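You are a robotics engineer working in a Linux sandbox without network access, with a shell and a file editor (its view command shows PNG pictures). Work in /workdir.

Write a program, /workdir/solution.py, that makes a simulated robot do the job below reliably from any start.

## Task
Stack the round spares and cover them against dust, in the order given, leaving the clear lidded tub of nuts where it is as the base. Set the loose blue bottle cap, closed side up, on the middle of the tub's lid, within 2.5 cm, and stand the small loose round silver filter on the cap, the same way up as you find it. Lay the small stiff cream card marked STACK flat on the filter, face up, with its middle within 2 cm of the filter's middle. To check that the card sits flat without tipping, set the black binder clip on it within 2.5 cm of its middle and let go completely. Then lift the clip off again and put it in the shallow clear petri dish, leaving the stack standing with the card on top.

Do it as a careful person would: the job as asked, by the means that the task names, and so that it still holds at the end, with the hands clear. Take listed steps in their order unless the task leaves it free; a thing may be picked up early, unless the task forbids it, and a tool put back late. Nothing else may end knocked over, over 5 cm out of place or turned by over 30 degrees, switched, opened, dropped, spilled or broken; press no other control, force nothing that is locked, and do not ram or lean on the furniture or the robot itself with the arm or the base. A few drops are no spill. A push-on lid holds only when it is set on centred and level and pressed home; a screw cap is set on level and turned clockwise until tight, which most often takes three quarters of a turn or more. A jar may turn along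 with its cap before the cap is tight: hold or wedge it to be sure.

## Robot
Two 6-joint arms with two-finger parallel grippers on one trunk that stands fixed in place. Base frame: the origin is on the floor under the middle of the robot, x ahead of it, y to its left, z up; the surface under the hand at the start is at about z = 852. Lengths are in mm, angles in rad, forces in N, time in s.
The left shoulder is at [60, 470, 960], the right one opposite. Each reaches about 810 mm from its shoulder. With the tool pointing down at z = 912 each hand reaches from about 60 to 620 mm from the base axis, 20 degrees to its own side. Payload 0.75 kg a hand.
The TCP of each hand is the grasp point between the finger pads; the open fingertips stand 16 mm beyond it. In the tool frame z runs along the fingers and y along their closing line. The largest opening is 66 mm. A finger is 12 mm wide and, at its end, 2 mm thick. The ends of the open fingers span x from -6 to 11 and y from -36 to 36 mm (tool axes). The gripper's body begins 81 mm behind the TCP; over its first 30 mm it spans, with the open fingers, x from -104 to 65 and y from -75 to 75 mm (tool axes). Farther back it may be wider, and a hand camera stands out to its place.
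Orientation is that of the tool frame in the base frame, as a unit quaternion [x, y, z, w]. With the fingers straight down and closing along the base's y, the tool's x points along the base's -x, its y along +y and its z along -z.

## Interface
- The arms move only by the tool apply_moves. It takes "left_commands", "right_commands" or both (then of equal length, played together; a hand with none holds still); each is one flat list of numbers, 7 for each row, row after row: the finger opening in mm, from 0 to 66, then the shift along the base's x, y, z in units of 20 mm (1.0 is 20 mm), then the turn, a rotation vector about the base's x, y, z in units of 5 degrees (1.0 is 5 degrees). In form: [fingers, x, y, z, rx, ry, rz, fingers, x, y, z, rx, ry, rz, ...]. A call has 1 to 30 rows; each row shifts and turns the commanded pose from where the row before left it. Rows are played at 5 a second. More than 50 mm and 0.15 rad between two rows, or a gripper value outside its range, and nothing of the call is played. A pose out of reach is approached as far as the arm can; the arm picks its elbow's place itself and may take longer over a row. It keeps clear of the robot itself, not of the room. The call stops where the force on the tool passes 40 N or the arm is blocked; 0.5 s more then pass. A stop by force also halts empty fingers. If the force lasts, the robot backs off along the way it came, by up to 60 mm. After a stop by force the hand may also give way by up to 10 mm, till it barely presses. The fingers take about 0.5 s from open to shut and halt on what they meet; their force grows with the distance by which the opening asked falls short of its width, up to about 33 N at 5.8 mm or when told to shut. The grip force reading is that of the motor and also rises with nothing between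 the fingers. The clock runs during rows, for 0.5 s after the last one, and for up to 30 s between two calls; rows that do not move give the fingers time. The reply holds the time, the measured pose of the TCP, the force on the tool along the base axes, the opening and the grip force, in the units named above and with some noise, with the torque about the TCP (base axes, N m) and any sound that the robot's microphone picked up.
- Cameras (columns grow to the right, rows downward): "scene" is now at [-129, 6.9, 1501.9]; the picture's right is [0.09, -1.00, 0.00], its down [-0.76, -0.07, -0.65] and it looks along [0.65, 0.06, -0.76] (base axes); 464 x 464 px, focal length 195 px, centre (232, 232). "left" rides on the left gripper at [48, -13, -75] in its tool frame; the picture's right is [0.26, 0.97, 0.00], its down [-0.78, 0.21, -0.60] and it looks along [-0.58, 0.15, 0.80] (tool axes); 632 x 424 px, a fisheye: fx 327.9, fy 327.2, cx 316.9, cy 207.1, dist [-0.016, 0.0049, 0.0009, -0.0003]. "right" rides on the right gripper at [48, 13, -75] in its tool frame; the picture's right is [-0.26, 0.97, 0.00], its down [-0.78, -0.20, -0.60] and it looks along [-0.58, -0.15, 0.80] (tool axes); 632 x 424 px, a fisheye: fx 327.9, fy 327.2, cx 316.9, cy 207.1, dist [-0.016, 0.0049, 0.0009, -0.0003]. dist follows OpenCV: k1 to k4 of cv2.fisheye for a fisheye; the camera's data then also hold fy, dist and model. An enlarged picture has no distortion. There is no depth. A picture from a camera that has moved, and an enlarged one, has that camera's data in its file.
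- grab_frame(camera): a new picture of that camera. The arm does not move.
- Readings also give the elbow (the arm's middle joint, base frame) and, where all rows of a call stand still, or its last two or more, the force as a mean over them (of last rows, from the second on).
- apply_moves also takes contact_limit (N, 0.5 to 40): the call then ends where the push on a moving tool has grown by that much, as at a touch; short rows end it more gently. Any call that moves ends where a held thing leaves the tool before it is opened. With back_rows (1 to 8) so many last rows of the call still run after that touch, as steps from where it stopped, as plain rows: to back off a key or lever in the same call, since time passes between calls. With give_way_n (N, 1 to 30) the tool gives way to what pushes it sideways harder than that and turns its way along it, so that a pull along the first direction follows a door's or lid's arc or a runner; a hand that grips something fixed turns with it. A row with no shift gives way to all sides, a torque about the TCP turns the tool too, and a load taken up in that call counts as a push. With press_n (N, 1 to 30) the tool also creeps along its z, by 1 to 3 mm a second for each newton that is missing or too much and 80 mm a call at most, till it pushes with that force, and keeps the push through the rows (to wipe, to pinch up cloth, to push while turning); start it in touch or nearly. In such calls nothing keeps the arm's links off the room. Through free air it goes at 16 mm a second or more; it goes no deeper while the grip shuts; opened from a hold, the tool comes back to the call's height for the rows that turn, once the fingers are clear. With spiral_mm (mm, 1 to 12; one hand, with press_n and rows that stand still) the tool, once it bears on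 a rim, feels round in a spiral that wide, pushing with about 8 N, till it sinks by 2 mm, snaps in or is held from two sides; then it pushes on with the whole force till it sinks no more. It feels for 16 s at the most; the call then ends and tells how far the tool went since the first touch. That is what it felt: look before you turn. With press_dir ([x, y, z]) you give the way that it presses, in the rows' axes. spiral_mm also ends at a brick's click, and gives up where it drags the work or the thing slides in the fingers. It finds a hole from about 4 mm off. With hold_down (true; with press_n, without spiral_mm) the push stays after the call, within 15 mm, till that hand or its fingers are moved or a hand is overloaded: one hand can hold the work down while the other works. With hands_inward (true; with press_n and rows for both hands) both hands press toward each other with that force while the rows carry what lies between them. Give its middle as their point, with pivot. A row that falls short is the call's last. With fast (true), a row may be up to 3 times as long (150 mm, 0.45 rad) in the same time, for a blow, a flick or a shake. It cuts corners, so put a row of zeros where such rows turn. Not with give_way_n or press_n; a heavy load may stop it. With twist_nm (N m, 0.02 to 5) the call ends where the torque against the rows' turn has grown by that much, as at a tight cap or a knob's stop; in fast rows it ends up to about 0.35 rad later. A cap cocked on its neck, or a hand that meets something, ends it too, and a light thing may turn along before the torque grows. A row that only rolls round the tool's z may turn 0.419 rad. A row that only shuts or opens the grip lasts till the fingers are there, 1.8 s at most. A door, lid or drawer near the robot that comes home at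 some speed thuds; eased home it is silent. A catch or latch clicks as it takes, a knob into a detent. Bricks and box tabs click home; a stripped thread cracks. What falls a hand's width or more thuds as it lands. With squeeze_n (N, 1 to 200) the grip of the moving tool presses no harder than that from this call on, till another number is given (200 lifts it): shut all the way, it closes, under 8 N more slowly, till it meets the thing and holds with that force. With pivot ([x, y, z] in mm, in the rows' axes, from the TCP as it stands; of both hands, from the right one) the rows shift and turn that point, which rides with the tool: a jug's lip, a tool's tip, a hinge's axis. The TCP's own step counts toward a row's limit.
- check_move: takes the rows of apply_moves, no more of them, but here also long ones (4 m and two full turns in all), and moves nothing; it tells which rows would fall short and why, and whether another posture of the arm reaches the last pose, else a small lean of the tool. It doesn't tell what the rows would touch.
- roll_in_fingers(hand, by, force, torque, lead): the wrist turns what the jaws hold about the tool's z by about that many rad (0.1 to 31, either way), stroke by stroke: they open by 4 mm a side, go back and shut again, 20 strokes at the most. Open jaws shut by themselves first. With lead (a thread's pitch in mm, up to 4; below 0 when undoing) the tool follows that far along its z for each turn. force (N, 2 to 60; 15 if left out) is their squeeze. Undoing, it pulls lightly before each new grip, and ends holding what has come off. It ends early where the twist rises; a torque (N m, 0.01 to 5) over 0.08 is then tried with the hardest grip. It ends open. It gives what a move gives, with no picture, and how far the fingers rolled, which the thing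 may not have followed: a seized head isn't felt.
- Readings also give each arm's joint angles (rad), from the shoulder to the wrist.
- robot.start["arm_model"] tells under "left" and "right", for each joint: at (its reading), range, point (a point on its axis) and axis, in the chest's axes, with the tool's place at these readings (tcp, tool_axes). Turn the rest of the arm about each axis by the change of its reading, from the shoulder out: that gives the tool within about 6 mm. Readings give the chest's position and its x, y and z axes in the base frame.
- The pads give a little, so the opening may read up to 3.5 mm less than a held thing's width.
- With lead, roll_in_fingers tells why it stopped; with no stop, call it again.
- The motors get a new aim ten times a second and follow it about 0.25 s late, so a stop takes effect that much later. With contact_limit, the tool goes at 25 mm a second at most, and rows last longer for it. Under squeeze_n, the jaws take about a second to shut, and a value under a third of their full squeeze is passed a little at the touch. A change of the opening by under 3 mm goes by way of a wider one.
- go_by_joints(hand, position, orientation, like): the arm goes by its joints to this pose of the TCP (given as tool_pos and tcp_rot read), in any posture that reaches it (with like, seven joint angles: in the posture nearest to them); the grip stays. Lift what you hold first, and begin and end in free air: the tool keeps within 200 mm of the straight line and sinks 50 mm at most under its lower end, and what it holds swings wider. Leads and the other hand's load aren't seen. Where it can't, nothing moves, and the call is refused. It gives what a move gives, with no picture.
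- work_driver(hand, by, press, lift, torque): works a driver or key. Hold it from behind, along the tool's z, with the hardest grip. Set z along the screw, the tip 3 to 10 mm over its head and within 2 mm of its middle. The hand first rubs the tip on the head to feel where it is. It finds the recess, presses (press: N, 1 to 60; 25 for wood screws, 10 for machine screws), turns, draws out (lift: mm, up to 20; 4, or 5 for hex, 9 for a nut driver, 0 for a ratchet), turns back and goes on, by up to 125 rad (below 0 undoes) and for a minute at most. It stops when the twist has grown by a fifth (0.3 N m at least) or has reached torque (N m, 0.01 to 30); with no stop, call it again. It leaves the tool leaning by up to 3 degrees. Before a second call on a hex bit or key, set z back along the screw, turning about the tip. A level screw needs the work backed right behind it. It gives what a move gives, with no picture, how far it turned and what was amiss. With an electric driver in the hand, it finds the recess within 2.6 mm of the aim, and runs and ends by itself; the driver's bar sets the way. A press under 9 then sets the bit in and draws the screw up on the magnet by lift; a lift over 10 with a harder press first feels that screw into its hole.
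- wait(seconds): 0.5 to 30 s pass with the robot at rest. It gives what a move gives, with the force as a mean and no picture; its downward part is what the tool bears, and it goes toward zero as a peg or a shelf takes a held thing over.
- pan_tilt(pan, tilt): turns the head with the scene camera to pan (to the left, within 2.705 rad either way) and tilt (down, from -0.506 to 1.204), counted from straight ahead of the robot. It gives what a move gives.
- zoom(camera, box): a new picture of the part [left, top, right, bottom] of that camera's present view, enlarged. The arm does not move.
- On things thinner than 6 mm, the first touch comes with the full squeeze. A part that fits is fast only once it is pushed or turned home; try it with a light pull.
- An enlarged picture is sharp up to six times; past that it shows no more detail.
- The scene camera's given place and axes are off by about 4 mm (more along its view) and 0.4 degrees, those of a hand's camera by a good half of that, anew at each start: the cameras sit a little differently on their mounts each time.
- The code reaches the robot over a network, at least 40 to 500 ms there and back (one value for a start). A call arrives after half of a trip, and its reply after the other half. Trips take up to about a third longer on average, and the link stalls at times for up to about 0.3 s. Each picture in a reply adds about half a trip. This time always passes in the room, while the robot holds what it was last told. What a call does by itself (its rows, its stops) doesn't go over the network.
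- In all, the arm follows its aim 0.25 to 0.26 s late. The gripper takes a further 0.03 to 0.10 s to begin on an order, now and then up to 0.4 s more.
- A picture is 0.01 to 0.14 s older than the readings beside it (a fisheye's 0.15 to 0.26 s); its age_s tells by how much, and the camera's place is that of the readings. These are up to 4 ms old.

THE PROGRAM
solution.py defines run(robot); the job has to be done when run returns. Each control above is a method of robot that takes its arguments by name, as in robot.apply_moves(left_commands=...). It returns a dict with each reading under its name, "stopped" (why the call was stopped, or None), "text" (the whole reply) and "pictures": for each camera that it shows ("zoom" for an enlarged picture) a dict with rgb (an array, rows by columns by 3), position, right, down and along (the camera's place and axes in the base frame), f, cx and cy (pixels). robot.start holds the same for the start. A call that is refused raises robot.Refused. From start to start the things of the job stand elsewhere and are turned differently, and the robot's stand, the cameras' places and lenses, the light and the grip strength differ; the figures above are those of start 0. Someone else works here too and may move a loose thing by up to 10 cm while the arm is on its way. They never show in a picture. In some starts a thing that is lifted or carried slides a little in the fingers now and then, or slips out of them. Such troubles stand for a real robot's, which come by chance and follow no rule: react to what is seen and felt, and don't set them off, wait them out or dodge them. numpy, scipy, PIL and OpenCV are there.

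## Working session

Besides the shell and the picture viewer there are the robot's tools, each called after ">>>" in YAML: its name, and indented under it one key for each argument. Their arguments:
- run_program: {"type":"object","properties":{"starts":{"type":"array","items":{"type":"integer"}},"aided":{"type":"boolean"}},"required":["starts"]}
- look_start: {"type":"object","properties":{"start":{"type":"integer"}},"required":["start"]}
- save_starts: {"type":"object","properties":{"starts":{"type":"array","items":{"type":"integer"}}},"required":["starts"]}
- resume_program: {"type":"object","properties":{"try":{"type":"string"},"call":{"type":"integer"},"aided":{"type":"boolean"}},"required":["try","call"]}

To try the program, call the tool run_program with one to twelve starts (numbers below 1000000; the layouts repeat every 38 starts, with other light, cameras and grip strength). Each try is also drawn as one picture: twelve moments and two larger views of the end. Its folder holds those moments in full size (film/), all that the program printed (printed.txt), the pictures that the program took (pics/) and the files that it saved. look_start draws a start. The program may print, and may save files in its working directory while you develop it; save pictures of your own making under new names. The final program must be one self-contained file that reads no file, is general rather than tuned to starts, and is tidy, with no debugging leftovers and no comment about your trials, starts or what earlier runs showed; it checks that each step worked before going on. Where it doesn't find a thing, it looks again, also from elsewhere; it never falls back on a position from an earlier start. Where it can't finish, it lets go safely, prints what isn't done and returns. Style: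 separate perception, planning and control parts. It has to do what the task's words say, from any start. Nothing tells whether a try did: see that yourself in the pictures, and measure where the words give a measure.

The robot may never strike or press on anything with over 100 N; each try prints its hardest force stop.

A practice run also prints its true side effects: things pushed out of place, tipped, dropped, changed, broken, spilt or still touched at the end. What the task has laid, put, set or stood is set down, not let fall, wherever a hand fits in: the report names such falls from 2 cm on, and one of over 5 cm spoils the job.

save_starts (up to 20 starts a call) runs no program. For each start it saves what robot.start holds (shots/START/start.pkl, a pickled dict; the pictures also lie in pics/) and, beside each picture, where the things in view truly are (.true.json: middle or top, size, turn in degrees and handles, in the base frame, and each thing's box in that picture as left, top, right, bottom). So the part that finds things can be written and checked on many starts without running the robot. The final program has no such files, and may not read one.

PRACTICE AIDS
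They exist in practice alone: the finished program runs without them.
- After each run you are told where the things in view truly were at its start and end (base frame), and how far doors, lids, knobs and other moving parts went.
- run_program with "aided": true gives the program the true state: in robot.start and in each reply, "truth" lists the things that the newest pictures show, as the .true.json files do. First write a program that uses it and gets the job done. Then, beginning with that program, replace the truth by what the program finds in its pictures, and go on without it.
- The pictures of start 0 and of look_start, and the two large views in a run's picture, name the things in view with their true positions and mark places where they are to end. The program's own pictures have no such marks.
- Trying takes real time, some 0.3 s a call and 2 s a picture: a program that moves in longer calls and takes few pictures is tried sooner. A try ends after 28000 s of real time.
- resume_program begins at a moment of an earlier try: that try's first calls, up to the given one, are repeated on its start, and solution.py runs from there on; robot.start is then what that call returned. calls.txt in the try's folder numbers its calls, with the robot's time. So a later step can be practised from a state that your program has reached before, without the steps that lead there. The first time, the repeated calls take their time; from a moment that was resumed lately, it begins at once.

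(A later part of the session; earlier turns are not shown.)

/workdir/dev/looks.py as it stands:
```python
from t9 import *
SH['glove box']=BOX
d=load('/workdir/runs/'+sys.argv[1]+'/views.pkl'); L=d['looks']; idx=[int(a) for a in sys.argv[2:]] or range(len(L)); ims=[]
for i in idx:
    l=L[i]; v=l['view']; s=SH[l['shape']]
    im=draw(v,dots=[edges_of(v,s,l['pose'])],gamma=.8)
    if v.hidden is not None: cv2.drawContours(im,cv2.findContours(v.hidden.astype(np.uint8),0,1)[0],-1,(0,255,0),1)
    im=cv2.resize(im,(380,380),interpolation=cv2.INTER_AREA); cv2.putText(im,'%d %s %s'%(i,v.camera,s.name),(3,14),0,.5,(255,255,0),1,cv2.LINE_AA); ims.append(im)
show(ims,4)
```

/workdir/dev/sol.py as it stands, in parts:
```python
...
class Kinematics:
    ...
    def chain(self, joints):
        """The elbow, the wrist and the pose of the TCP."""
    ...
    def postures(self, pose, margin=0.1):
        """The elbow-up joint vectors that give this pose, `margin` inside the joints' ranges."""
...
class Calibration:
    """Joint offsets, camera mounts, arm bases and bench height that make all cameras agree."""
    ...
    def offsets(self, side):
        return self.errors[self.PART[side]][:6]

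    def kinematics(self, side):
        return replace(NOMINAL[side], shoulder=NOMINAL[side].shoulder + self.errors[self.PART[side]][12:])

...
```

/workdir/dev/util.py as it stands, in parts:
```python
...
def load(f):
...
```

View /workdir/view/a.png

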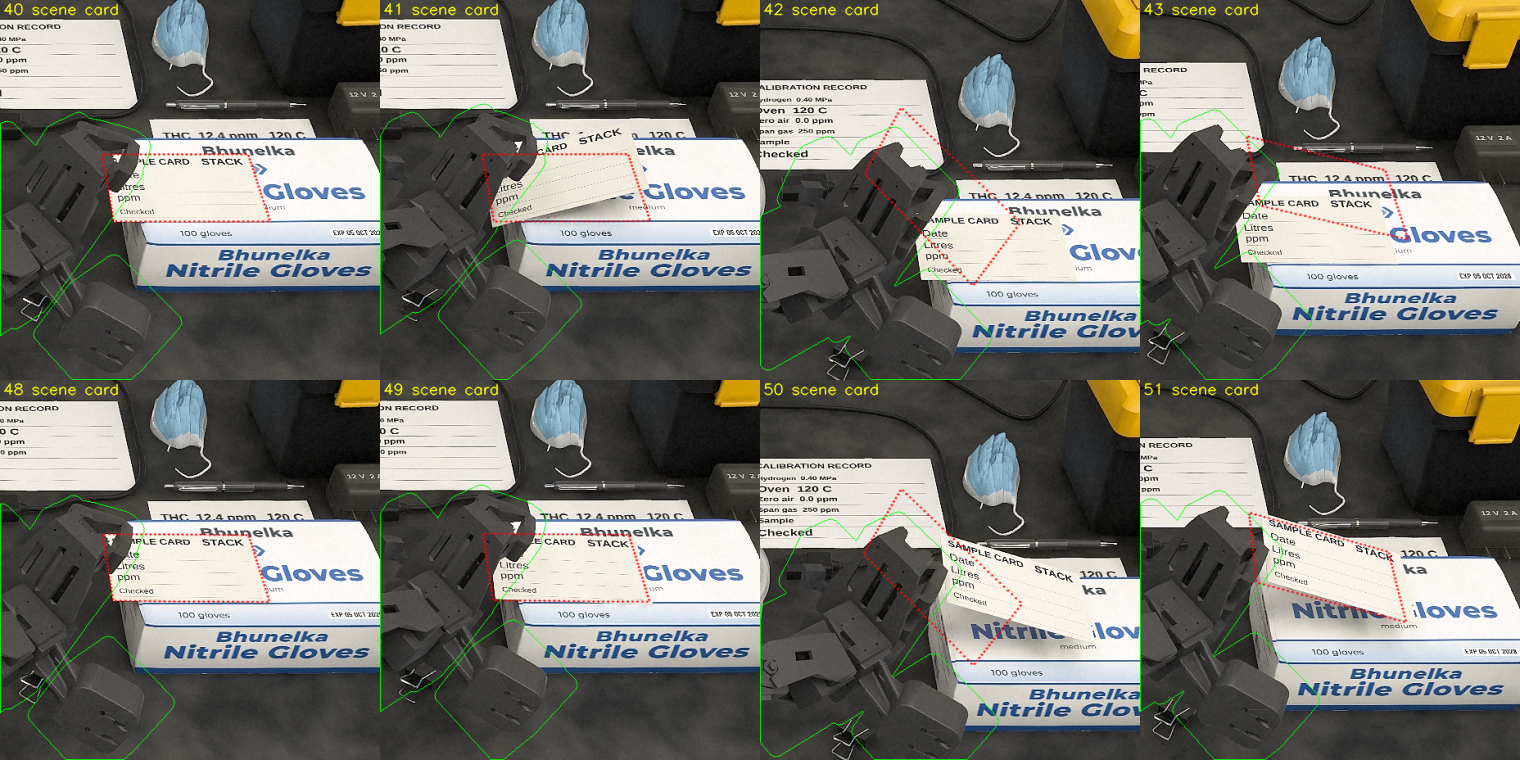

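```bash
cd /workdir/runs && for n in 0 1 2 7 9 12 21 53; do echo "== $n"; grep -E "held (cap|filter|card)|TRUE (down) \(.(cap|filter|card)" 014_start$n/log.txt | sed -E 's/^\[[0-9]+ t[0-9]+ /[/' | cut -c1-170 ; done
```

```text
== 0
[v5] held cap 0.64 [0.38 0.1  0.67] [-0.15  0.22  0.1 ] 45.80
[v7] held cap 0.61 [-0.8   0.6  -0.61] [ 0.35  0.62 -0.29] 45.80
[v9] held cap 0.69 [ 1.1  -0.82  0.06] [-0.21 -1.42  0.15] 45.80
[v10] TRUE down ('cap', ([582.0, 147.0, 989.0], -54.0, 3, [974.0, 1003.0])) ('tub', ([580.0, 150.0, 973.0], 81.0, 1, [970.0, 976.0]))
[v17] held filter 0.69 [ 1.8  -1.23  1.27] [-0.53 -0.97  0.41] 35.40
[v19] held filter 0.68 [-0.56  0.11 -3.31] [ 0.24  0.95 -0.14] 35.40
[v21] held filter 0.62 [ 0.68 -0.64  0.36] [ 0.52 -0.33 -0.41] 35.40
[v22] TRUE down ('filter', ([582.0, 147.0, 1012.0], -154.0, 1, [1000.0, 1023.0])) ('cap', ([582.0, 147.0, 987.0], -54.0, 0, [974.0, 1000.0]))
[v33] held card 0.70 [ 0.68 -3.17 -1.03] [ 0.43 -0.42  0.49] 0.00
[v35] held card 0.87 [ 0.16 -0.93 -0.36] [0.44 0.41 0.27] 0.00
[v37] held card 0.86 [-0.35  2.16  0.36] [-0.35 -0.05 -0.07] 0.00
[v38] TRUE down ('card', ([580.0, 147.0, 1023.0], -14.0, 1, [1021.0, 1024.0])) ('filter', ([582.0, 147.0, 1011.0], -154.0, 0, [1000.0, 1022.0]))
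== 1
[v5] held cap 0.71 [-0.97  0.34  0.48] [ 0.35  0.35 -0.48] 46.20
[v7] held cap 0.65 [ 0.44 -0.   -1.1 ] [-0.27 -0.03  0.18] 45.90
[v9] held cap 0.66 [-0.26  0.19  0.16] [ 0.14  0.08 -0.17] 45.90
[v10] TRUE down ('cap', ([625.0, 62.0, 988.0], -78.0, 1, [974.0, 1002.0])) ('tub', ([634.0, 55.0, 973.0], 50.0, 1, [970.0, 976.0]))
[v17] held filter 0.52 [-0.48 -0.78  0.  ] [ 0.57 -0.08 -0.61] 35.40
[v19] held filter 0.60 [ 0.54  0.14 -4.  ] [-0.37 -0.77  0.42] 35.40
[v21] held filter 0.63 [-0.03  0.12  0.11] [-0.07  0.25  0.12] 35.40
[v22] TRUE down ('filter', ([625.0, 62.0, 1012.0], -88.0, 1, [1000.0, 1023.0])) ('cap', ([625.0, 62.0, 988.0], -78.0, 0, [974.0, 1001.0]))
[v33] held card 0.66 [ 0.46 -4.31 -1.53] [ 0.71 -0.92 -0.01] 0.00
[v35] held card 0.79 [-2.47 -0.03 -0.69] [0.2  0.32 0.19] 0.00
[v37] held card 0.82 [0.6  1.03 0.14] [-0.2   0.04  0.02] 0.00
[v38] TRUE down ('card', ([624.0, 64.0, 1023.0], -59.0, 1, [1022.0, 1024.0])) ('filter', ([625.0, 62.0, 1011.0], -88.0, 0, [1000.0, 1022.0]))
== 2
[v5] held cap 0.72 [-0.26  2.4   0.29] [ 0.11  0.04 -0.07] 45.80
[v7] held cap 0.68 [ 0.53  0.   -0.69] [-0.29 -0.04  0.31] 45.80
[v9] held cap 0.74 [-1.05  0.75  0.53] [-0.01  1.13  0.11] 45.80
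[v10] TRUE down ('cap', ([437.0, 42.0, 988.0], -127.0, 2, [974.0, 1002.0])) ('tub', ([431.0, 45.0, 973.0], 167.0, 1, [970.0, 976.0]))
[v17] held filter 0.73 [1.96 0.46 0.5 ] [ 1.1  -0.45 -0.57] 35.80
[v19] held filter 0.58 [ 0.07  0.31 -0.32] [ 0.05  0.17 -0.03] 35.80
[v21] held filter 0.67 [-0.36  0.02 -0.05] [-0.16  0.01  0.08] 35.80
[v22] TRUE down ('filter', ([435.0, 43.0, 1012.0], 71.0, 0, [1000.0, 1023.0])) ('cap', ([436.0, 43.0, 987.0], -127.0, 0, [974.0, 1000.0]))
[v43] held card 0.14 [-0.02 -3.02 -1.59] [ 0.94 -0.34 -0.03] 0.00
[v44] held card 0.23 [-16.44   8.32  -2.82] [ 7.01 -5.07 -0.62] 0.00
[v51] held card 0.66 [ 2.15 -9.56 -2.88] [-0.15 -1.36  0.06] 0.00
== 7
[v5] held cap 0.68 [ 3.   -0.75  0.8 ] [-0.68 -0.73  0.53] 45.20
[v7] held cap 0.69 [ 0.03 -0.18 -0.03] [ 0.11  0.17 -0.03] 45.20
[v9] held cap 0.75 [-0.77  0.86  0.18] [ 0.28  1.04 -0.2 ] 45.20
[v10] TRUE down ('cap', ([619.0, 85.0, 987.0], -83.0, 0, [974.0, 1001.0])) ('tub', ([617.0, 87.0, 973.0], -154.0, 0, [970.0, 975.0]))
[v17] held filter 0.62 [1.99 0.29 1.16] [-0.8  -0.6   0.72] 35.60
[v19] held filter 0.67 [-0.44  0.08 -3.49] [ 0.24  1.07 -0.22] 35.30
[v21] held filter 0.64 [-0.07 -0.09  0.02] [ 0.07  0.04 -0.06] 35.30
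[v22] TRUE down ('filter', ([618.0, 85.0, 1012.0], 70.0, 1, [1000.0, 1023.0])) ('cap', ([619.0, 85.0, 987.0], -83.0, 0, [974.0, 1000.0]))
[v42] held card 0.12 [-1.63  0.73  1.17] [-1.28 -1.75 -0.05] 0.00
[v43] held card 0.17 [ 0.72 -3.33 -2.27] [-0.17 -0.41  2.47] 0.00
[v50] held card 0.72 [ 3.65 -8.49 -3.35] [ 0.82 -1.5   0.05] 0.00
[v52] held card 0.89 [-1.42  0.03 -0.18] [-0.01  0.29  0.44] 0.00
[v54] held card 0.74 [0.66 0.77 0.08] [-0.02 -0.02  0.08] 0.00
[v55] TRUE down ('card', ([617.0, 85.0, 1023.0], -83.0, 1, [1022.0, 1024.0])) ('filter', ([618.0, 85.0, 1011.0], 70.0, 0, [1000.0, 1022.0]))
== 9
[v5] held cap 0.66 [ 1.84 -0.42  0.92] [-0.27 -0.99  0.26] 45.50
[v7] held cap 0.63 [ 0.04 -0.1  -0.74] [-0.05  0.5   0.04] 45.50
[v9] held cap 0.72 [-0.43  0.64  1.59] [ 0.15  0.9  -0.04] 45.50
[v10] TRUE down ('cap', ([577.0, 88.0, 988.0], -82.0, 1, [974.0, 1002.0])) ('tub', ([576.0, 88.0, 973.0], 89.0, 0, [970.0, 975.0]))
[v17] held filter 0.61 [ 1.28  0.35 -0.47] [ 0.25 -0.32 -0.1 ] 35.40
[v19] held filter 0.58 [-0.12 -0.15 -0.2 ] [-0.2   0.13  0.12] 35.40
[v21] held filter 0.63 [-0.23 -0.   -0.02] [ 0.18 -0.17 -0.13] 35.40
[v22] TRUE down ('filter', ([575.0, 89.0, 1013.0], -70.0, 0, [1002.0, 1025.0])) ('cap', ([577.0, 88.0, 987.0], -81.0, 0, [974.0, 1000.0]))
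[v33] held card 0.74 [ 1.92 -3.96 -0.87] [0.2  0.16 0.38] 0.00
[v35] held card 0.88 [ 0.81 -0.77 -0.04] [ 0.29 -0.21 -0.12] 0.00
[v37] held card 0.85 [1.19 0.11 0.11] [ 0.02 -0.16  0.2 ] 0.00
[v38] TRUE down ('card', ([573.0, 88.0, 1023.0], -67.0, 0, [1022.0, 1023.0])) ('filter', ([575.0, 89.0, 1011.0], -70.0, 0, [1000.0, 1022.0]))
== 12
[v5] held cap 0.68 [-2.97 -0.3  -0.26] [ 0.3   0.52 -0.09] 46.20
[v7] held cap 0.54 [ 0.2  -0.14 -0.31] [-0.2  -0.01  0.13] 46.20
[v9] held cap 0.60 [-0.04 -0.12  0.48] [-0.04 -0.25  0.06] 46.20
[v10] TRUE down ('cap', ([547.0, 83.0, 988.0], -82.0, 0, [974.0, 1001.0])) ('tub', ([545.0, 88.0, 973.0], 174.0, 0, [970.0, 975.0]))
[v17] held filter 0.56 [ 0.08 -2.12  0.06] [ 0.14 -1.05 -0.18] 35.50
[v19] held filter 0.65 [-0.4  -0.09 -0.26] [ 0.29  0.31 -0.2 ] 35.50
[v21] held filter 0.48 [-0.09  0.02  0.24] [ 0.25 -0.01 -0.17] 35.50
[v22] TRUE down ('filter', ([547.0, 84.0, 1012.0], 23.0, 1, [1000.0, 1023.0])) ('cap', ([547.0, 83.0, 987.0], -82.0, 0, [974.0, 1000.0]))
[v43] held card 0.70 [-5.22  1.11 -1.46] [ 1.7  -0.06  0.49] 0.00
[v45] held card 0.81 [1.99 1.02 0.97] [-0.98 -0.83  0.96] 0.00
[v47] held card 0.83 [-0.65  0.07 -0.04] [0.05 0.03 0.09] 0.00
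[v48] TRUE down ('card', ([548.0, 84.0, 1023.0], -29.0, 1, [1021.0, 1024.0])) ('filter', ([547.0, 84.0, 1011.0], 23.0, 0, [1000.0, 1022.0]))
== 21
[v5] held cap 0.70 [0.87 0.79 0.4 ] [ 0.1   0.18 -0.14] 45.80
[v7] held cap 0.64 [ 0.2  0.2 -0.3] [ 0.1   0.24 -0.06] 45.80
[v9] held cap 0.69 [ 0.14 -0.21 -0.62] [ 0.05 -0.01  0.02] 45.80
[v10] TRUE down ('cap', ([669.0, 110.0, 987.0], -83.0, 0, [974.0, 1001.0])) ('tub', ([678.0, 106.0, 973.0], 89.0, 0, [971.0, 974.0]))
[v17] held filter 0.38 [2.02 0.76 0.43] [ 0.98  2.55 -1.08] 35.80
[v19] held filter 0.50 [-0.02  0.29 -0.02] [-0.14 -1.69  0.14] 35.80
[v21] held filter 0.47 [0.52 0.   0.19] [-0.16 -0.46  0.15] 35.80
[v22] TRUE down ('filter', ([667.0, 111.0, 1013.0], 48.0, 3, [1001.0, 1025.0])) ('cap', ([669.0, 110.0, 987.0], -83.0, 0, [974.0, 1000.0]))
[v55] held card 0.72 [ 1.25 -2.39 -0.21] [-0.24  0.03  0.25] 0.00
[v57] held card 0.82 [-0.16 -0.49 -0.03] [0.13 0.12 0.05] 0.00
[v59] held card 0.78 [ 0.94 -0.29 -0.21] [0.31 0.25 0.12] 0.00
[v60] TRUE down ('card', ([667.0, 112.0, 1023.0], -60.0, 1, [1022.0, 1025.0])) ('filter', ([667.0, 111.0, 1011.0], 48.0, 0, [1000.0, 1022.0]))
== 53
[v5] held cap 0.72 [-0.68  0.89 -0.31] [-0.17  0.45  0.13] 45.80
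[v7] held cap 0.73 [ 0.16 -0.44 -0.35] [ 0.06  0.03 -0.15] 45.80
[v9] held cap 0.72 [-0.35  0.48  0.78] [-0.23  2.27  0.21] 45.80
[v10] TRUE down ('cap', ([676.0, 94.0, 988.0], -137.0, 2, [974.0, 1002.0])) ('tub', ([684.0, 89.0, 973.0], 66.0, 0, [971.0, 975.0]))
[v22] held filter 0.46 [ 0.31  0.91 -0.48] [0.02 1.81 0.01] 35.60
[v24] held filter 0.47 [ 1.2  -0.59 -0.05] [-0.15  0.2   0.19] 35.60
[v26] held filter 0.48 [-0.41  0.33  0.18] [ 0.06  0.17 -0.08] 35.60
[v27] TRUE down ('filter', ([675.0, 98.0, 1012.0], -131.0, 2, [1000.0, 1024.0])) ('cap', ([676.0, 94.0, 987.0], -137.0, 0, [974.0, 1000.0]))
[v48] held card 0.68 [ 0.95 -2.68  0.48] [-0.98 -0.27  0.75] 0.00
[v50] held card 0.78 [-1.68 -0.42 -0.37] [ 0.33 -0.04 -0.11] 0.00
[v52] held card 0.77 [ 5.79  0.53 -1.26] [1.5  1.7  0.44] 0.00
[v53] TRUE down ('card', ([670.0, 99.0, 1026.0], -55.0, 1, [1025.0, 1027.0])) ('filter', ([675.0, 98.0, 1011.0], -131.0, 0, [1000.0, 1022.0]))
```

```bash
cd /workdir/runs && grep -A14 "place card" 014_start53/log.txt | cut -c1-200; echo; grep -B3 -A14 "plan filter" 014_start53/log.txt | cut -c1-200;  echo; grep -A22 "ready clip" 014_start21/log.txt | head -60 | cut -c1-200
```

```text
[161 t337 v48] place card 0.50
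[163 t344 v49] close cap 0.53 [-3.12 -0.16  2.15] 0.00
[164 t344 v50] held card 0.78 [-1.68 -0.42 -0.37] [ 0.33 -0.04 -0.11] 0.00
[167 t350 v50] settle 0.44
[168 t350 v51] close cap 0.52 [-0.12  1.71  0.75] 0.00
[169 t350 v52] held card 0.77 [ 5.79  0.53 -1.26] [1.5  1.7  0.44] 0.00
[170 t355 v52] eased [0.63 0.05 1.37]
[171 t355 v53] TRUE down ('card', ([670.0, 99.0, 1026.0], -55.0, 1, [1025.0, 1027.0])) ('filter', ([675.0, 98.0, 1011.0], -131.0, 0, [1000.0, 1022.0]))
[176 t372 v54] scene card 0.56 [-5.15  2.78  0.  ] -1.11
[176 t372 v54] DONE card filter
[176 t372 v54] TRUE done ('card', ([671.0, 100.0, 1023.0], -55.0, 0, [1022.0, 1023.0])) ('filter', ([675.0, 98.0, 1011.0], -131.0, 0, [1000.0, 1022.0]))
[177 t372 v55] scene clip 0.73 [0.05 0.02 0.  ] -0.11
[178 t372 v56] scene card 0.57 [-0.04  0.    0.  ] 0.00
[178 t372 v56] plan clip 4.47
[181 t381 v57] close clip 0.66 [-2.38  1.33  0.57] -0.82

[75 t158 v11] TRUE done ('cap', ([676.0, 94.0, 987.0], -137.0, 0, [974.0, 1000.0])) ('tub', ([684.0, 89.0, 973.0], 66.0, 0, [971.0, 974.0]))
[76 t158 v12] scene filter 0.79 [0.03 0.   0.  ] 0.00
[77 t158 v13] scene cap 0.73 [-0.05  0.01  0.  ] 0.00
[77 t158 v13] plan filter 3.30
[80 t168 v14] close filter 0.04 [ 0.15 -0.42 -0.41] 0.00
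[81 t168 v15] scene filter 0.00 [0. 0. 0.] 0.00
[81 t168 v15] MISHAP the filter is not where it was
[82 t168 v16] TRUE mishap ('filter', ([466.0, 395.0, 863.0], -64.0, 0, [852.0, 874.0])) ('cap', ([676.0, 94.0, 987.0], -137.0, 0, [974.0, 1000.0]))
[84 t176 v17] scene filter 0.03 [-2.3  -0.22  0.  ] 0.00
[85 t176 v17] search filter scene [(np.float64(0.76), [468.0, 402.0, 852.0]), (np.float64(0.19), [713.0, 446.0, 852.0]), (np.float64(0.17), [480.0, 402.0, 852.0])]
[86 t176 v18] scene cap 0.73 [-0.03 -0.06  0.  ] 0.00
[86 t176 v18] plan filter 3.35
[88 t185 v19] close filter 0.68 [-0.91 -0.46  1.48] 0.00
[90 t189 v19] settle 1.07
[91 t189 v20] close filter 0.58 [-0.13  0.62  0.17] 0.00
[92 t193 v20] eased [ 0.85 -0.18  0.97]
[93 t196 v20] width 35.60
[96 t201 v21] TRUE lifted ('filter', ([457.0, 393.0, 903.0], -63.0, 3, [891.0, 915.0])) ('cap', ([676.0, 94.0, 987.0], -137.0, 0, [974.0, 1000.0]))
[97 t201 v22] held filter 0.46 [ 0.31  0.91 -0.48] [0.02 1.81 0.01] 35.60
[97 t201 v22] place filter 1.12
[100 t213 v23] close cap 0.54 [-2.24  1.35  2.12] 0.00
[101 t213 v24] held filter 0.47 [ 1.2  -0.59 -0.05] [-0.15  0.2   0.19] 35.60
[104 t220 v24] settle 1.30
[105 t220 v25] close cap 0.59 [-0.56  0.4   0.11] 0.00
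[106 t220 v26] held filter 0.48 [-0.41  0.33  0.18] [ 0.06  0.17 -0.08] 35.60
[107 t224 v26] eased [1.78 1.46 0.9 ]

[103 t201 v26] ready clip inf
[103 t201 v26] relay right 8.39 [502.57 -19.3  852.  ]
[106 t210 v27] close clip 0.49 [-1.75 -0.28  1.17] -2.33
[108 t214 v27] settle 1.45
[109 t214 v28] close clip 0.32 [-0.38  2.31  1.88] 0.21
[110 t218 v28] eased [ 0.98 -0.25  2.45]
[111 t219 v28] trimmed [-0.61  1.27  0.28]
[113 t222 v28] width 25.00
[116 t227 v29] TRUE lifted ('clip', ([631.0, -256.0, 891.0], -140.0, 3, [884.0, 899.0])) ('card', ([420.0, -205.0, 918.0], -90.0, 0, [918.0, 918.0]))
[117 t227 v30] held clip 0.38 [ 2.02 -1.9   1.49] [ 0.07 -2.07 -0.18] 25.20
[118 t231 v30] MISHAP the right arm was stopped: stopped in row 10 (right hand): the force on the tool passed its limit at 40 N (the readings are from after the stop); the commanded pose is now the me
[119 t231 v31] TRUE mishap ('card', ([420.0, -205.0, 918.0], -90.0, 0, [918.0, 918.0])) ('filter', ([667.0, 111.0, 1011.0], 48.0, 0, [1000.0, 1022.0]))
[120 t233 v31] MISHAP the right arm was stopped: stopped in row 3 (right hand): the force on the tool passed its limit at 40 N (the readings are from after the stop); the commanded pose is now the mea
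[121 t233 v32] TRUE mishap ('card', ([420.0, -205.0, 918.0], -90.0, 0, [918.0, 918.0])) ('filter', ([667.0, 111.0, 1011.0], 48.0, 0, [1000.0, 1022.0]))
[123 t236 v33] held clip 0.54 [ 4.69 -5.88 -0.58] [ 1.09 -7.43  0.11] 25.20
[128 t247 v33] settle 0.58
[129 t247 v34] held clip 0.55 [-1.56  0.5   0.46] [-0.2   0.65 -0.21] 25.20
[130 t251 v34] eased [ 1.27 -0.15  1.34]
[131 t251 v35] TRUE down ('clip', ([632.0, -253.0, 860.0], -130.0, 6, [851.0, 868.0])) ('card', ([420.0, -205.0, 918.0], -90.0, 0, [918.0, 918.0]))
[135 t264 v36] scene card 0.77 [0.27 0.03 0.  ] 0.11
[136 t264 v37] scene filter 0.65 [-0.03  0.02  0.  ] 0.00
[137 t264 v38] scene clip 0.54 [-1.85  2.5   0.  ] 8.00
[137 t264 v38] ready clip inf
[137 t264 v38] relay right 6.07 [502.57 -19.3  852.  ]
[139 t272 v39] close clip 0.46 [ 1.12  0.88 -0.44] -1.09
[141 t276 v39] settle 1.12
[142 t276 v40] close clip 0.47 [ 1.01 -0.27 -0.38] -1.56
[143 t280 v40] eased [ 1.1  -0.13  1.14]
[144 t281 v40] trimmed [ 0.98 -0.25  1.07]
[146 t285 v40] width 25.60
[149 t289 v41] TRUE lifted ('clip', ([626.0, -248.0, 893.0], -128.0, 3, [886.0, 900.0])) ('card', ([420.0, -205.0, 918.0], -90.0, 0, [918.0, 918.0]))
[150 t289 v42] held clip 0.42 [ 1.79 -0.15  0.68] [ 1.17 -2.73  1.24] 25.60
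[153 t302 v43] held clip 0.46 [-0.2   3.64 -2.42] [ 0.19  0.01 -0.38] 25.60
[156 t308 v43] settle 0.39
[157 t308 v44] held clip 0.49 [ 1.13 -3.69  1.39] [ 1.26 -0.42  0.22] 25.60
[158 t312 v44] eased [0.63 1.55 3.09]
[159 t312 v45] TRUE down ('clip', ([502.0, -15.0, 858.0], 16.0, 1, [851.0, 865.0])) ('card', ([420.0, -205.0, 918.0], -90.0, 0, [918.0, 918.0]))
[163 t325 v46] scene card 0.80 [-0.29 -0.03  0.  ] -0.11
[164 t325 v47] scene filter 0.66 [-0.02 -0.04  0.  ] 0.00
[165 t325 v48] scene clip 0.46 [2.3  2.95 0.  ] 4.77
[165 t325 v48] ready clip 3.24
[166 t325 v49] scene card 0.79 [0.31 0.02 0.  ] 0.10
[167 t325 v50] scene filter 0.65 [0.09 0.03 0.  ] 0.00
[168 t325 v51] scene glove box 0.34 [ 0.24 -0.1   0.  ] 0.22
[168 t325 v51] plan card 2.69
[172 t340 v52] scene card 0.79 [-0.33 -0.03  0.  ] -0.13
[173 t343 v52] settle 1.11
[174 t343 v53] scene card 0.73 [ 0.33 -0.08  0.  ] 0.10
[175 t347 v53] eased [ 0.15 -0.68 -0.36]
[176 t351 v53] width 0.00
[179 t356 v54] TRUE lifted ('card', ([416.0, -193.0, 960.0], -90.0, 11, [948.0, 972.0])) ('filter', ([667.0, 111.0, 1011.0], 48.0, 0, [1000.0, 1022.0]))
[180 t356 v55] held card 0.72 [ 1.25 -2.39 -0.21] [-0.24  0.03  0.25] 0.00
[180 t356 v55] place card 0.56
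[182 t362 v56] close cap 0.51 [-2.52  0.03  1.06] 0.00
[183 t362 v57] held card 0.82 [-0.16 -0.49 -0.03] [0.13 0.12 0.05] 0.00
[186 t368 v57] settle 0.91
[187 t368 v58] close cap 0.51 [ 0.07 -0.01 -0.07] 0.00
[188 t368 v59] held card 0.78 [ 0.94 -0.29 -0.21] [0.31 0.25 0.12] 0.00
[189 t372 v59] eased [1.01 0.9  0.7 ]
[190 t372 v60] TRUE down ('card', ([667.0, 112.0, 1023.0], -60.0, 1, [1022.0, 1025.0])) ('filter', ([667.0, 111.0, 1011.0], 48.0, 0, [1000.0, 1022.0]))
```

```bash
cd /workdir/runs && for n in 0 1 2 7 9 12 21 53; do grep -A7 "place card" 014_start$n/log.txt | grep "close cap" | cut -c1-100 | tr '\n' ' '; echo; done; sed -n '/ready clip/,$p' 014_start7/log.txt | cut -c1-200 | sed -n '20,62p'
```

```text
[120 t258 v34] close cap 0.49 [-0.4  -0.92 -0.91] 0.00 [125 t265 v36] close cap 0.52 [-2.07  1.37  1.27] 0.00 
[121 t248 v34] close cap 0.45 [-2.26 -0.4   0.64] 0.00 [128 t257 v36] close cap 0.60 [-1.22  1.42  0.79] 0.00 

[185 t350 v51] close cap 0.49 [-2.43  0.67  0.32] 0.00 [189 t354 v53] close cap 0.61 [-0.08  0.75  0.57] 0.00 
[125 t246 v34] close cap 0.56 [1.68 1.08 1.33] 0.00 [130 t252 v36] close cap 0.52 [-0.02 -0.17  0.41] 0.00 
[147 t293 v44] close cap 0.50 [0.37 0.59 4.14] 0.00 [156 t303 v46] close cap 0.52 [-0.42  0.19 -0.13] 0.00 
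[182 t362 v56] close cap 0.51 [-2.52  0.03  1.06] 0.00 [187 t368 v58] close cap 0.51 [ 0.07 -0.01 -0.07] 0.00 
[163 t344 v49] close cap 0.53 [-3.12 -0.16  2.15] 0.00 [168 t350 v51] close cap 0.52 [-0.12  1.71  0.75] 0.00 
[145 t255 v36] scene card 0.79 [ 0.07 -0.05  0.  ] 0.03
[146 t255 v37] scene filter 0.74 [ 0.02 -0.01  0.  ] 0.00
[147 t255 v38] scene glove box 0.37 [-2.4   0.53  0.  ] 1.01
[147 t255 v38] plan card 4.44
[150 t266 v39] scene card 0.78 [-0.18 -0.    0.  ] 0.09
[152 t272 v39] settle 1.06
[153 t272 v40] scene card 0.18 [1.14 1.37 0.  ] -0.35
[154 t276 v40] eased [ 0.16 -0.58  3.47]
[155 t280 v40] width 0.00
[158 t287 v41] TRUE lifted ('card', ([467.0, -256.0, 918.0], -89.0, 0, [918.0, 918.0])) ('filter', ([618.0, 85.0, 1011.0], 70.0, 0, [1000.0, 1022.0]))
[159 t287 v42] held card 0.12 [-1.63  0.73  1.17] [-1.28 -1.75 -0.05] 0.00
[160 t287 v43] held card 0.17 [ 0.72 -3.33 -2.27] [-0.17 -0.41  2.47] 0.00
[160 t287 v43] MISHAP the card has slipped out of the fingers
[161 t287 v44] TRUE mishap ('card', ([467.0, -256.0, 918.0], -89.0, 0, [918.0, 918.0])) ('filter', ([618.0, 85.0, 1011.0], 70.0, 0, [1000.0, 1022.0]))
[163 t295 v44] search card scene [(np.float64(0.72), [465.0, -258.0, 918.0]), (np.float64(0.38), [487.0, -257.0, 918.0]), (np.float64(0.35), [597.0, -166.0, 918.0])]
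[164 t295 v45] scene filter 0.74 [0.03 0.09 0.  ] 0.00
[165 t295 v46] scene glove box 0.38 [-0.02  0.07  0.  ] 0.11
[165 t295 v46] plan card 4.51
[169 t307 v47] scene card 0.79 [-0.07 -0.11  0.  ] 0.03
[173 t316 v47] settle 1.48
[174 t316 v48] scene card 0.65 [ 2.48 -0.87  0.  ] -1.80
[175 t318 v48] eased [-1.16  1.57  2.86]
[176 t322 v48] width 0.00
[179 t327 v49] TRUE lifted ('card', ([466.0, -256.0, 975.0], -92.0, 18, [955.0, 995.0])) ('filter', ([618.0, 85.0, 1011.0], 70.0, 0, [1000.0, 1022.0]))
[180 t327 v50] held card 0.72 [ 3.65 -8.49 -3.35] [ 0.82 -1.5   0.05] 0.00
[180 t327 v50] place card 0.57
[185 t350 v51] close cap 0.49 [-2.43  0.67  0.32] 0.00
[186 t350 v52] held card 0.89 [-1.42  0.03 -0.18] [-0.01  0.29  0.44] 0.00
[188 t354 v52] settle 0.53
[189 t354 v53] close cap 0.61 [-0.08  0.75  0.57] 0.00
[190 t354 v54] held card 0.74 [0.66 0.77 0.08] [-0.02 -0.02  0.08] 0.00
[191 t357 v54] eased [-0.2   0.31 -0.29]
[192 t357 v55] TRUE down ('card', ([617.0, 85.0, 1023.0], -83.0, 1, [1022.0, 1024.0])) ('filter', ([618.0, 85.0, 1011.0], 70.0, 0, [1000.0, 1022.0]))
[197 t373 v56] scene card 0.91 [-0.84  0.8   0.  ] -0.05
[197 t373 v56] DONE card filter
[197 t373 v56] TRUE done ('card', ([618.0, 86.0, 1023.0], -83.0, 0, [1022.0, 1023.0])) ('filter', ([618.0, 85.0, 1011.0], 70.0, 0, [1000.0, 1022.0]))
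[198 t373 v57] scene clip 0.56 [-0.13  0.11  0.  ] 0.37
[199 t373 v58] scene card 0.89 [0.02 0.   0.  ] -0.07
[199 t373 v58] plan clip 2.33
[202 t383 v59] close clip 0.71 [-1.34  1.85  1.1 ] -0.93
[206 t390 v59] settle 1.33
[207 t390 v60] close clip 0.59 [ 0.28  0.14 -0.15] 0.26
[208 t394 v60] eased [-0.47 -0.75 -0.5 ]
```

```bash
cd /workdir/dev && python3 looks.py 014_start53 48 49 50 51 52 53 54 56 && sed -n '108,124p' ../runs/014_start21/calls.txt | cut -c1-220; python3 - <<'EOF'
from util import *
d=load('/workdir/runs/014_start21/views.pkl')
print({k:(p.at,np.degrees(p.yaw)) for k,p in d['places'].items()})
for i in (28,29,30,31,32,33):
    h=d['looks'][i]['hand']['right']; print(i,h.at,h.axes[:,2],h.axes[:,0])
EOF
```

```text
108 214.5 s apply_moves
109 214.7 s zoom
110 217.8 s apply_moves
111 219.1 s apply_moves
112 220.7 s apply_moves
113 222.3 s apply_moves
114 224.9 s apply_moves
115 227.0 s apply_moves
116 227.2 s zoom
117 227.5 s zoom
118 230.7 s apply_moves
119 230.9 s zoom
120 232.7 s apply_moves
121 232.9 s zoom
122 236.5 s apply_moves
123 236.8 s zoom
124 241.3 s apply_moves
{'toolbox': (array([ 692.54, -536.67,  852.  ]), np.float64(0.0)), 'tub': (array([680.62, 101.03, 852.  ]), np.float64(0.0)), 'cap': (array([671.21, 108.17, 974.  ]), np.float64(-45.13224689693603)), 'filter': (array([ 670.58,  109.87, 1000.  ]), np.float64(-43.18757870595575)), 'glove box': (array([ 424.17, -271.38,  852.  ]), np.float64(90.32165593347332)), 'dish': (array([348.32, 109.49, 852.  ]), np.float64(0.0)), 'clip': (array([354.65, 105.82, 856.  ]), np.float64(-12.801451383546645)), 'card': (array([ 669.11,  110.83, 1022.  ]), np.float64(120.05552290160004))}
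28 [ 642.4  -271.11  884.14] [ 0.43 -0.62 -0.66] [-0.38  0.54 -0.75]
29 [ 627.41 -251.96  905.34] [ 0.4  -0.59 -0.7 ] [-0.41  0.57 -0.71]
30 [ 627.41 -251.96  905.34] [ 0.4  -0.59 -0.7 ] [-0.41  0.57 -0.71]
31 [ 620.87 -229.55  944.23] [ 0.42 -0.44 -0.79] [-0.61  0.51 -0.61]
32 [ 621.57 -229.83  972.44] [ 0.45 -0.43 -0.78] [-0.58  0.53 -0.62]
33 [ 647.82 -276.43  884.49] [ 0.56 -0.57 -0.61] [-0.44  0.42 -0.8 ]
```

View /workdir/view/a.png

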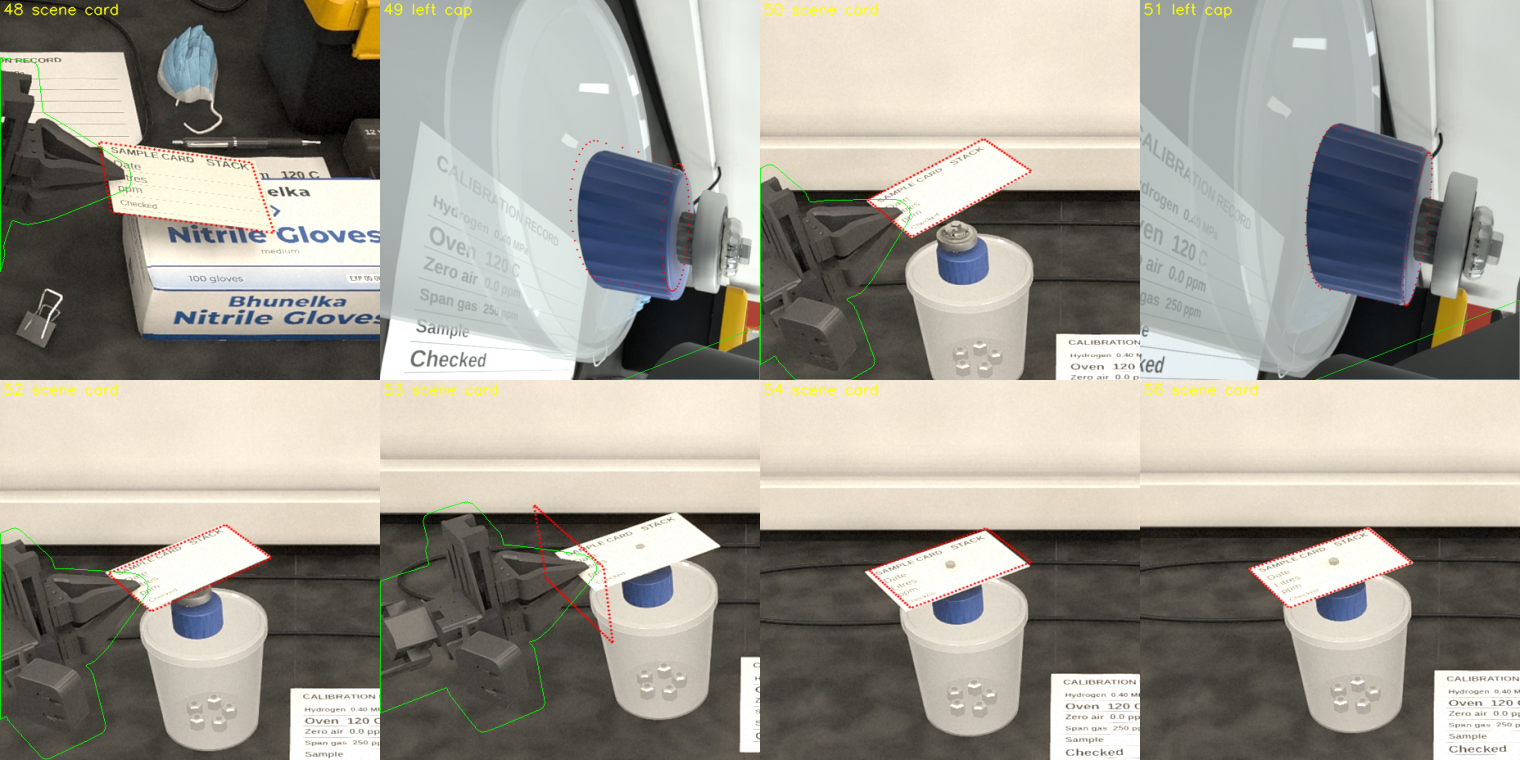

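```bash
cd /workdir/dev && python3 - <<'EOF'
from util import *
d=load('/workdir/runs/014_start21/views.pkl')
c=Calibration(d['mounts']); c.errors=d['errors']
for i in (27,28,29,30,31,32,33,39,40,41,42,43):
    h=d['looks'][i]['hand']['right']; m=c.kinematics('right'); j=m.postures(h,-.2); print(i,h.at,[x-c.offsets('right') for x in j][:1], m.chain(j[0])[:2])
for n in (21,53,1):
  d=load('/workdir/runs/014_start%d/views.pkl'%n)
  c=Calibration(d['mounts']); c.errors=d['errors']; m=c.kinematics('left')
  print(n,[round(float((m.postures(l['hand']['left'],-.2)[0]-c.offsets('left'))[2]),2) for l in d['looks'] if l['view'].camera=='left'])
EOF
```

```text
27 [ 618.42 -234.04  918.68] [array([ 0.66,  1.01,  0.62, -0.84,  1.51,  1.66])] (array([ 292.14, -300.6 , 1071.08]), array([ 529.36, -117.67, 1054.8 ]))
28 [ 642.4  -271.11  884.14] [array([ 0.59,  1.07,  0.62, -0.87,  1.45,  1.69])] (array([ 308.99, -313.14, 1052.76]), array([ 556.86, -148.06, 1016.58]))
29 [ 627.41 -251.96  905.34] [array([ 0.62,  1.06,  0.54, -0.81,  1.54,  1.63])] (array([ 303.48, -306.82, 1055.78]), array([ 548.18, -133.56, 1045.71]))
30 [ 627.41 -251.96  905.34] [array([ 0.62,  1.06,  0.54, -0.81,  1.54,  1.63])] (array([ 303.48, -306.82, 1055.78]), array([ 548.18, -133.56, 1045.71]))
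31 [ 620.87 -229.55  944.23] [array([ 0.62,  0.95,  0.58, -0.67,  1.5 ,  1.38])] (array([ 292.65, -314.17, 1089.26]), array([ 537.08, -140.75, 1102.64]))
32 [ 621.57 -229.83  972.44] [array([ 0.62,  0.9 ,  0.57, -0.68,  1.5 ,  1.38])] (array([ 288.09, -317.36, 1100.72]), array([ 531.62, -144.54, 1129.39]))
33 [ 647.82 -276.43  884.49] [array([ 0.59,  0.94,  0.92, -0.99,  1.23,  1.71])] (array([ 296.88, -321.68, 1090.9 ]), array([ 536.47, -162.61, 1005.51]))
39 [ 607.13 -235.56  920.32] [array([ 0.66,  0.74,  1.13, -0.91,  1.14,  1.65])] (array([ 260.44, -324.12, 1143.05]), array([ 486.86, -148.45, 1054.28]))
40 [ 643.67 -262.64  886.71] [array([ 0.59,  0.85,  1.04, -0.93,  1.09,  1.65])] (array([ 287.01, -328.66, 1114.09]), array([ 524.21, -171.64, 1018.8 ]))
41 [ 626.08 -249.9   907.9 ] [array([ 0.61,  0.8 ,  1.04, -0.84,  1.14,  1.6 ])] (array([ 276.36, -329.14, 1128.88]), array([ 514.2 , -164.26, 1049.85]))
42 [ 626.08 -249.9   907.9 ] [array([ 0.61,  0.8 ,  1.04, -0.84,  1.14,  1.6 ])] (array([ 276.36, -329.14, 1128.88]), array([ 514.2 , -164.26, 1049.85]))
43 [494.3    9.67 908.63] [array([ 0.61,  1.01,  0.7 ,  0.91,  1.23, -1.46])] (array([ 300.38, -311.7 , 1070.88]), array([ 544.16, -141.89, 1029.22]))
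21 [1.76, 1.63, 1.68, 0.79, 0.79, 0.78, 0.78, 2.57, 2.52, 2.52, 0.8, 0.8, 0.74, 0.74, 1.55, 1.54, 1.48, 1.29, 1.34, 0.62, 0.62, 0.74, 0.74, 0.91, 0.63, 0.62, 2.04, 2.04, 2.04, 2.04]
53 [1.77, 1.64, 1.68, 0.62, 0.62, 0.62, 0.62, 2.28, 2.41, 2.33, 2.34, 0.67, 0.67, 0.71, 0.71, 1.49, 1.49, 1.55, 1.39, 1.43, 0.52, 0.52, 0.47, 0.47, 0.91, 0.57, 0.61, 1.96, 1.96, 1.94, 1.94]
1 [1.61, 1.48, 1.51, 0.81, 0.81, 0.82, 0.82, 2.4, 2.33, 2.34, 0.7, 0.7, 0.68, 0.68, 1.62, 1.62, 1.05, 0.64, 0.82, 0.7, 0.61, 1.2, 0.97, 1.05, 0.85, 0.68, 1.21, 0.98, 1.07, 0.76, 0.75, 1.29, 1.03, 1.1, 0.75, 0.68, 1.3, 1.03, 1.1, 0.82, 0.9, 1.23, 1.03, 1.06, 0.83, 0.75, 1.29, 1.03, 1.11, 0.8, 0.61, 1.15, 0.89, 1.03, 0.81, 0.66, 1.25, 1.01, 1.07, 0.86, 0.73, 1.22, 0.97, 1.11, 0.88, 0.77, 1.21, 0.98, 1.09, 0.86, 0.85, 1.21, 0.95, 1.11, 0.84, 0.9]
```

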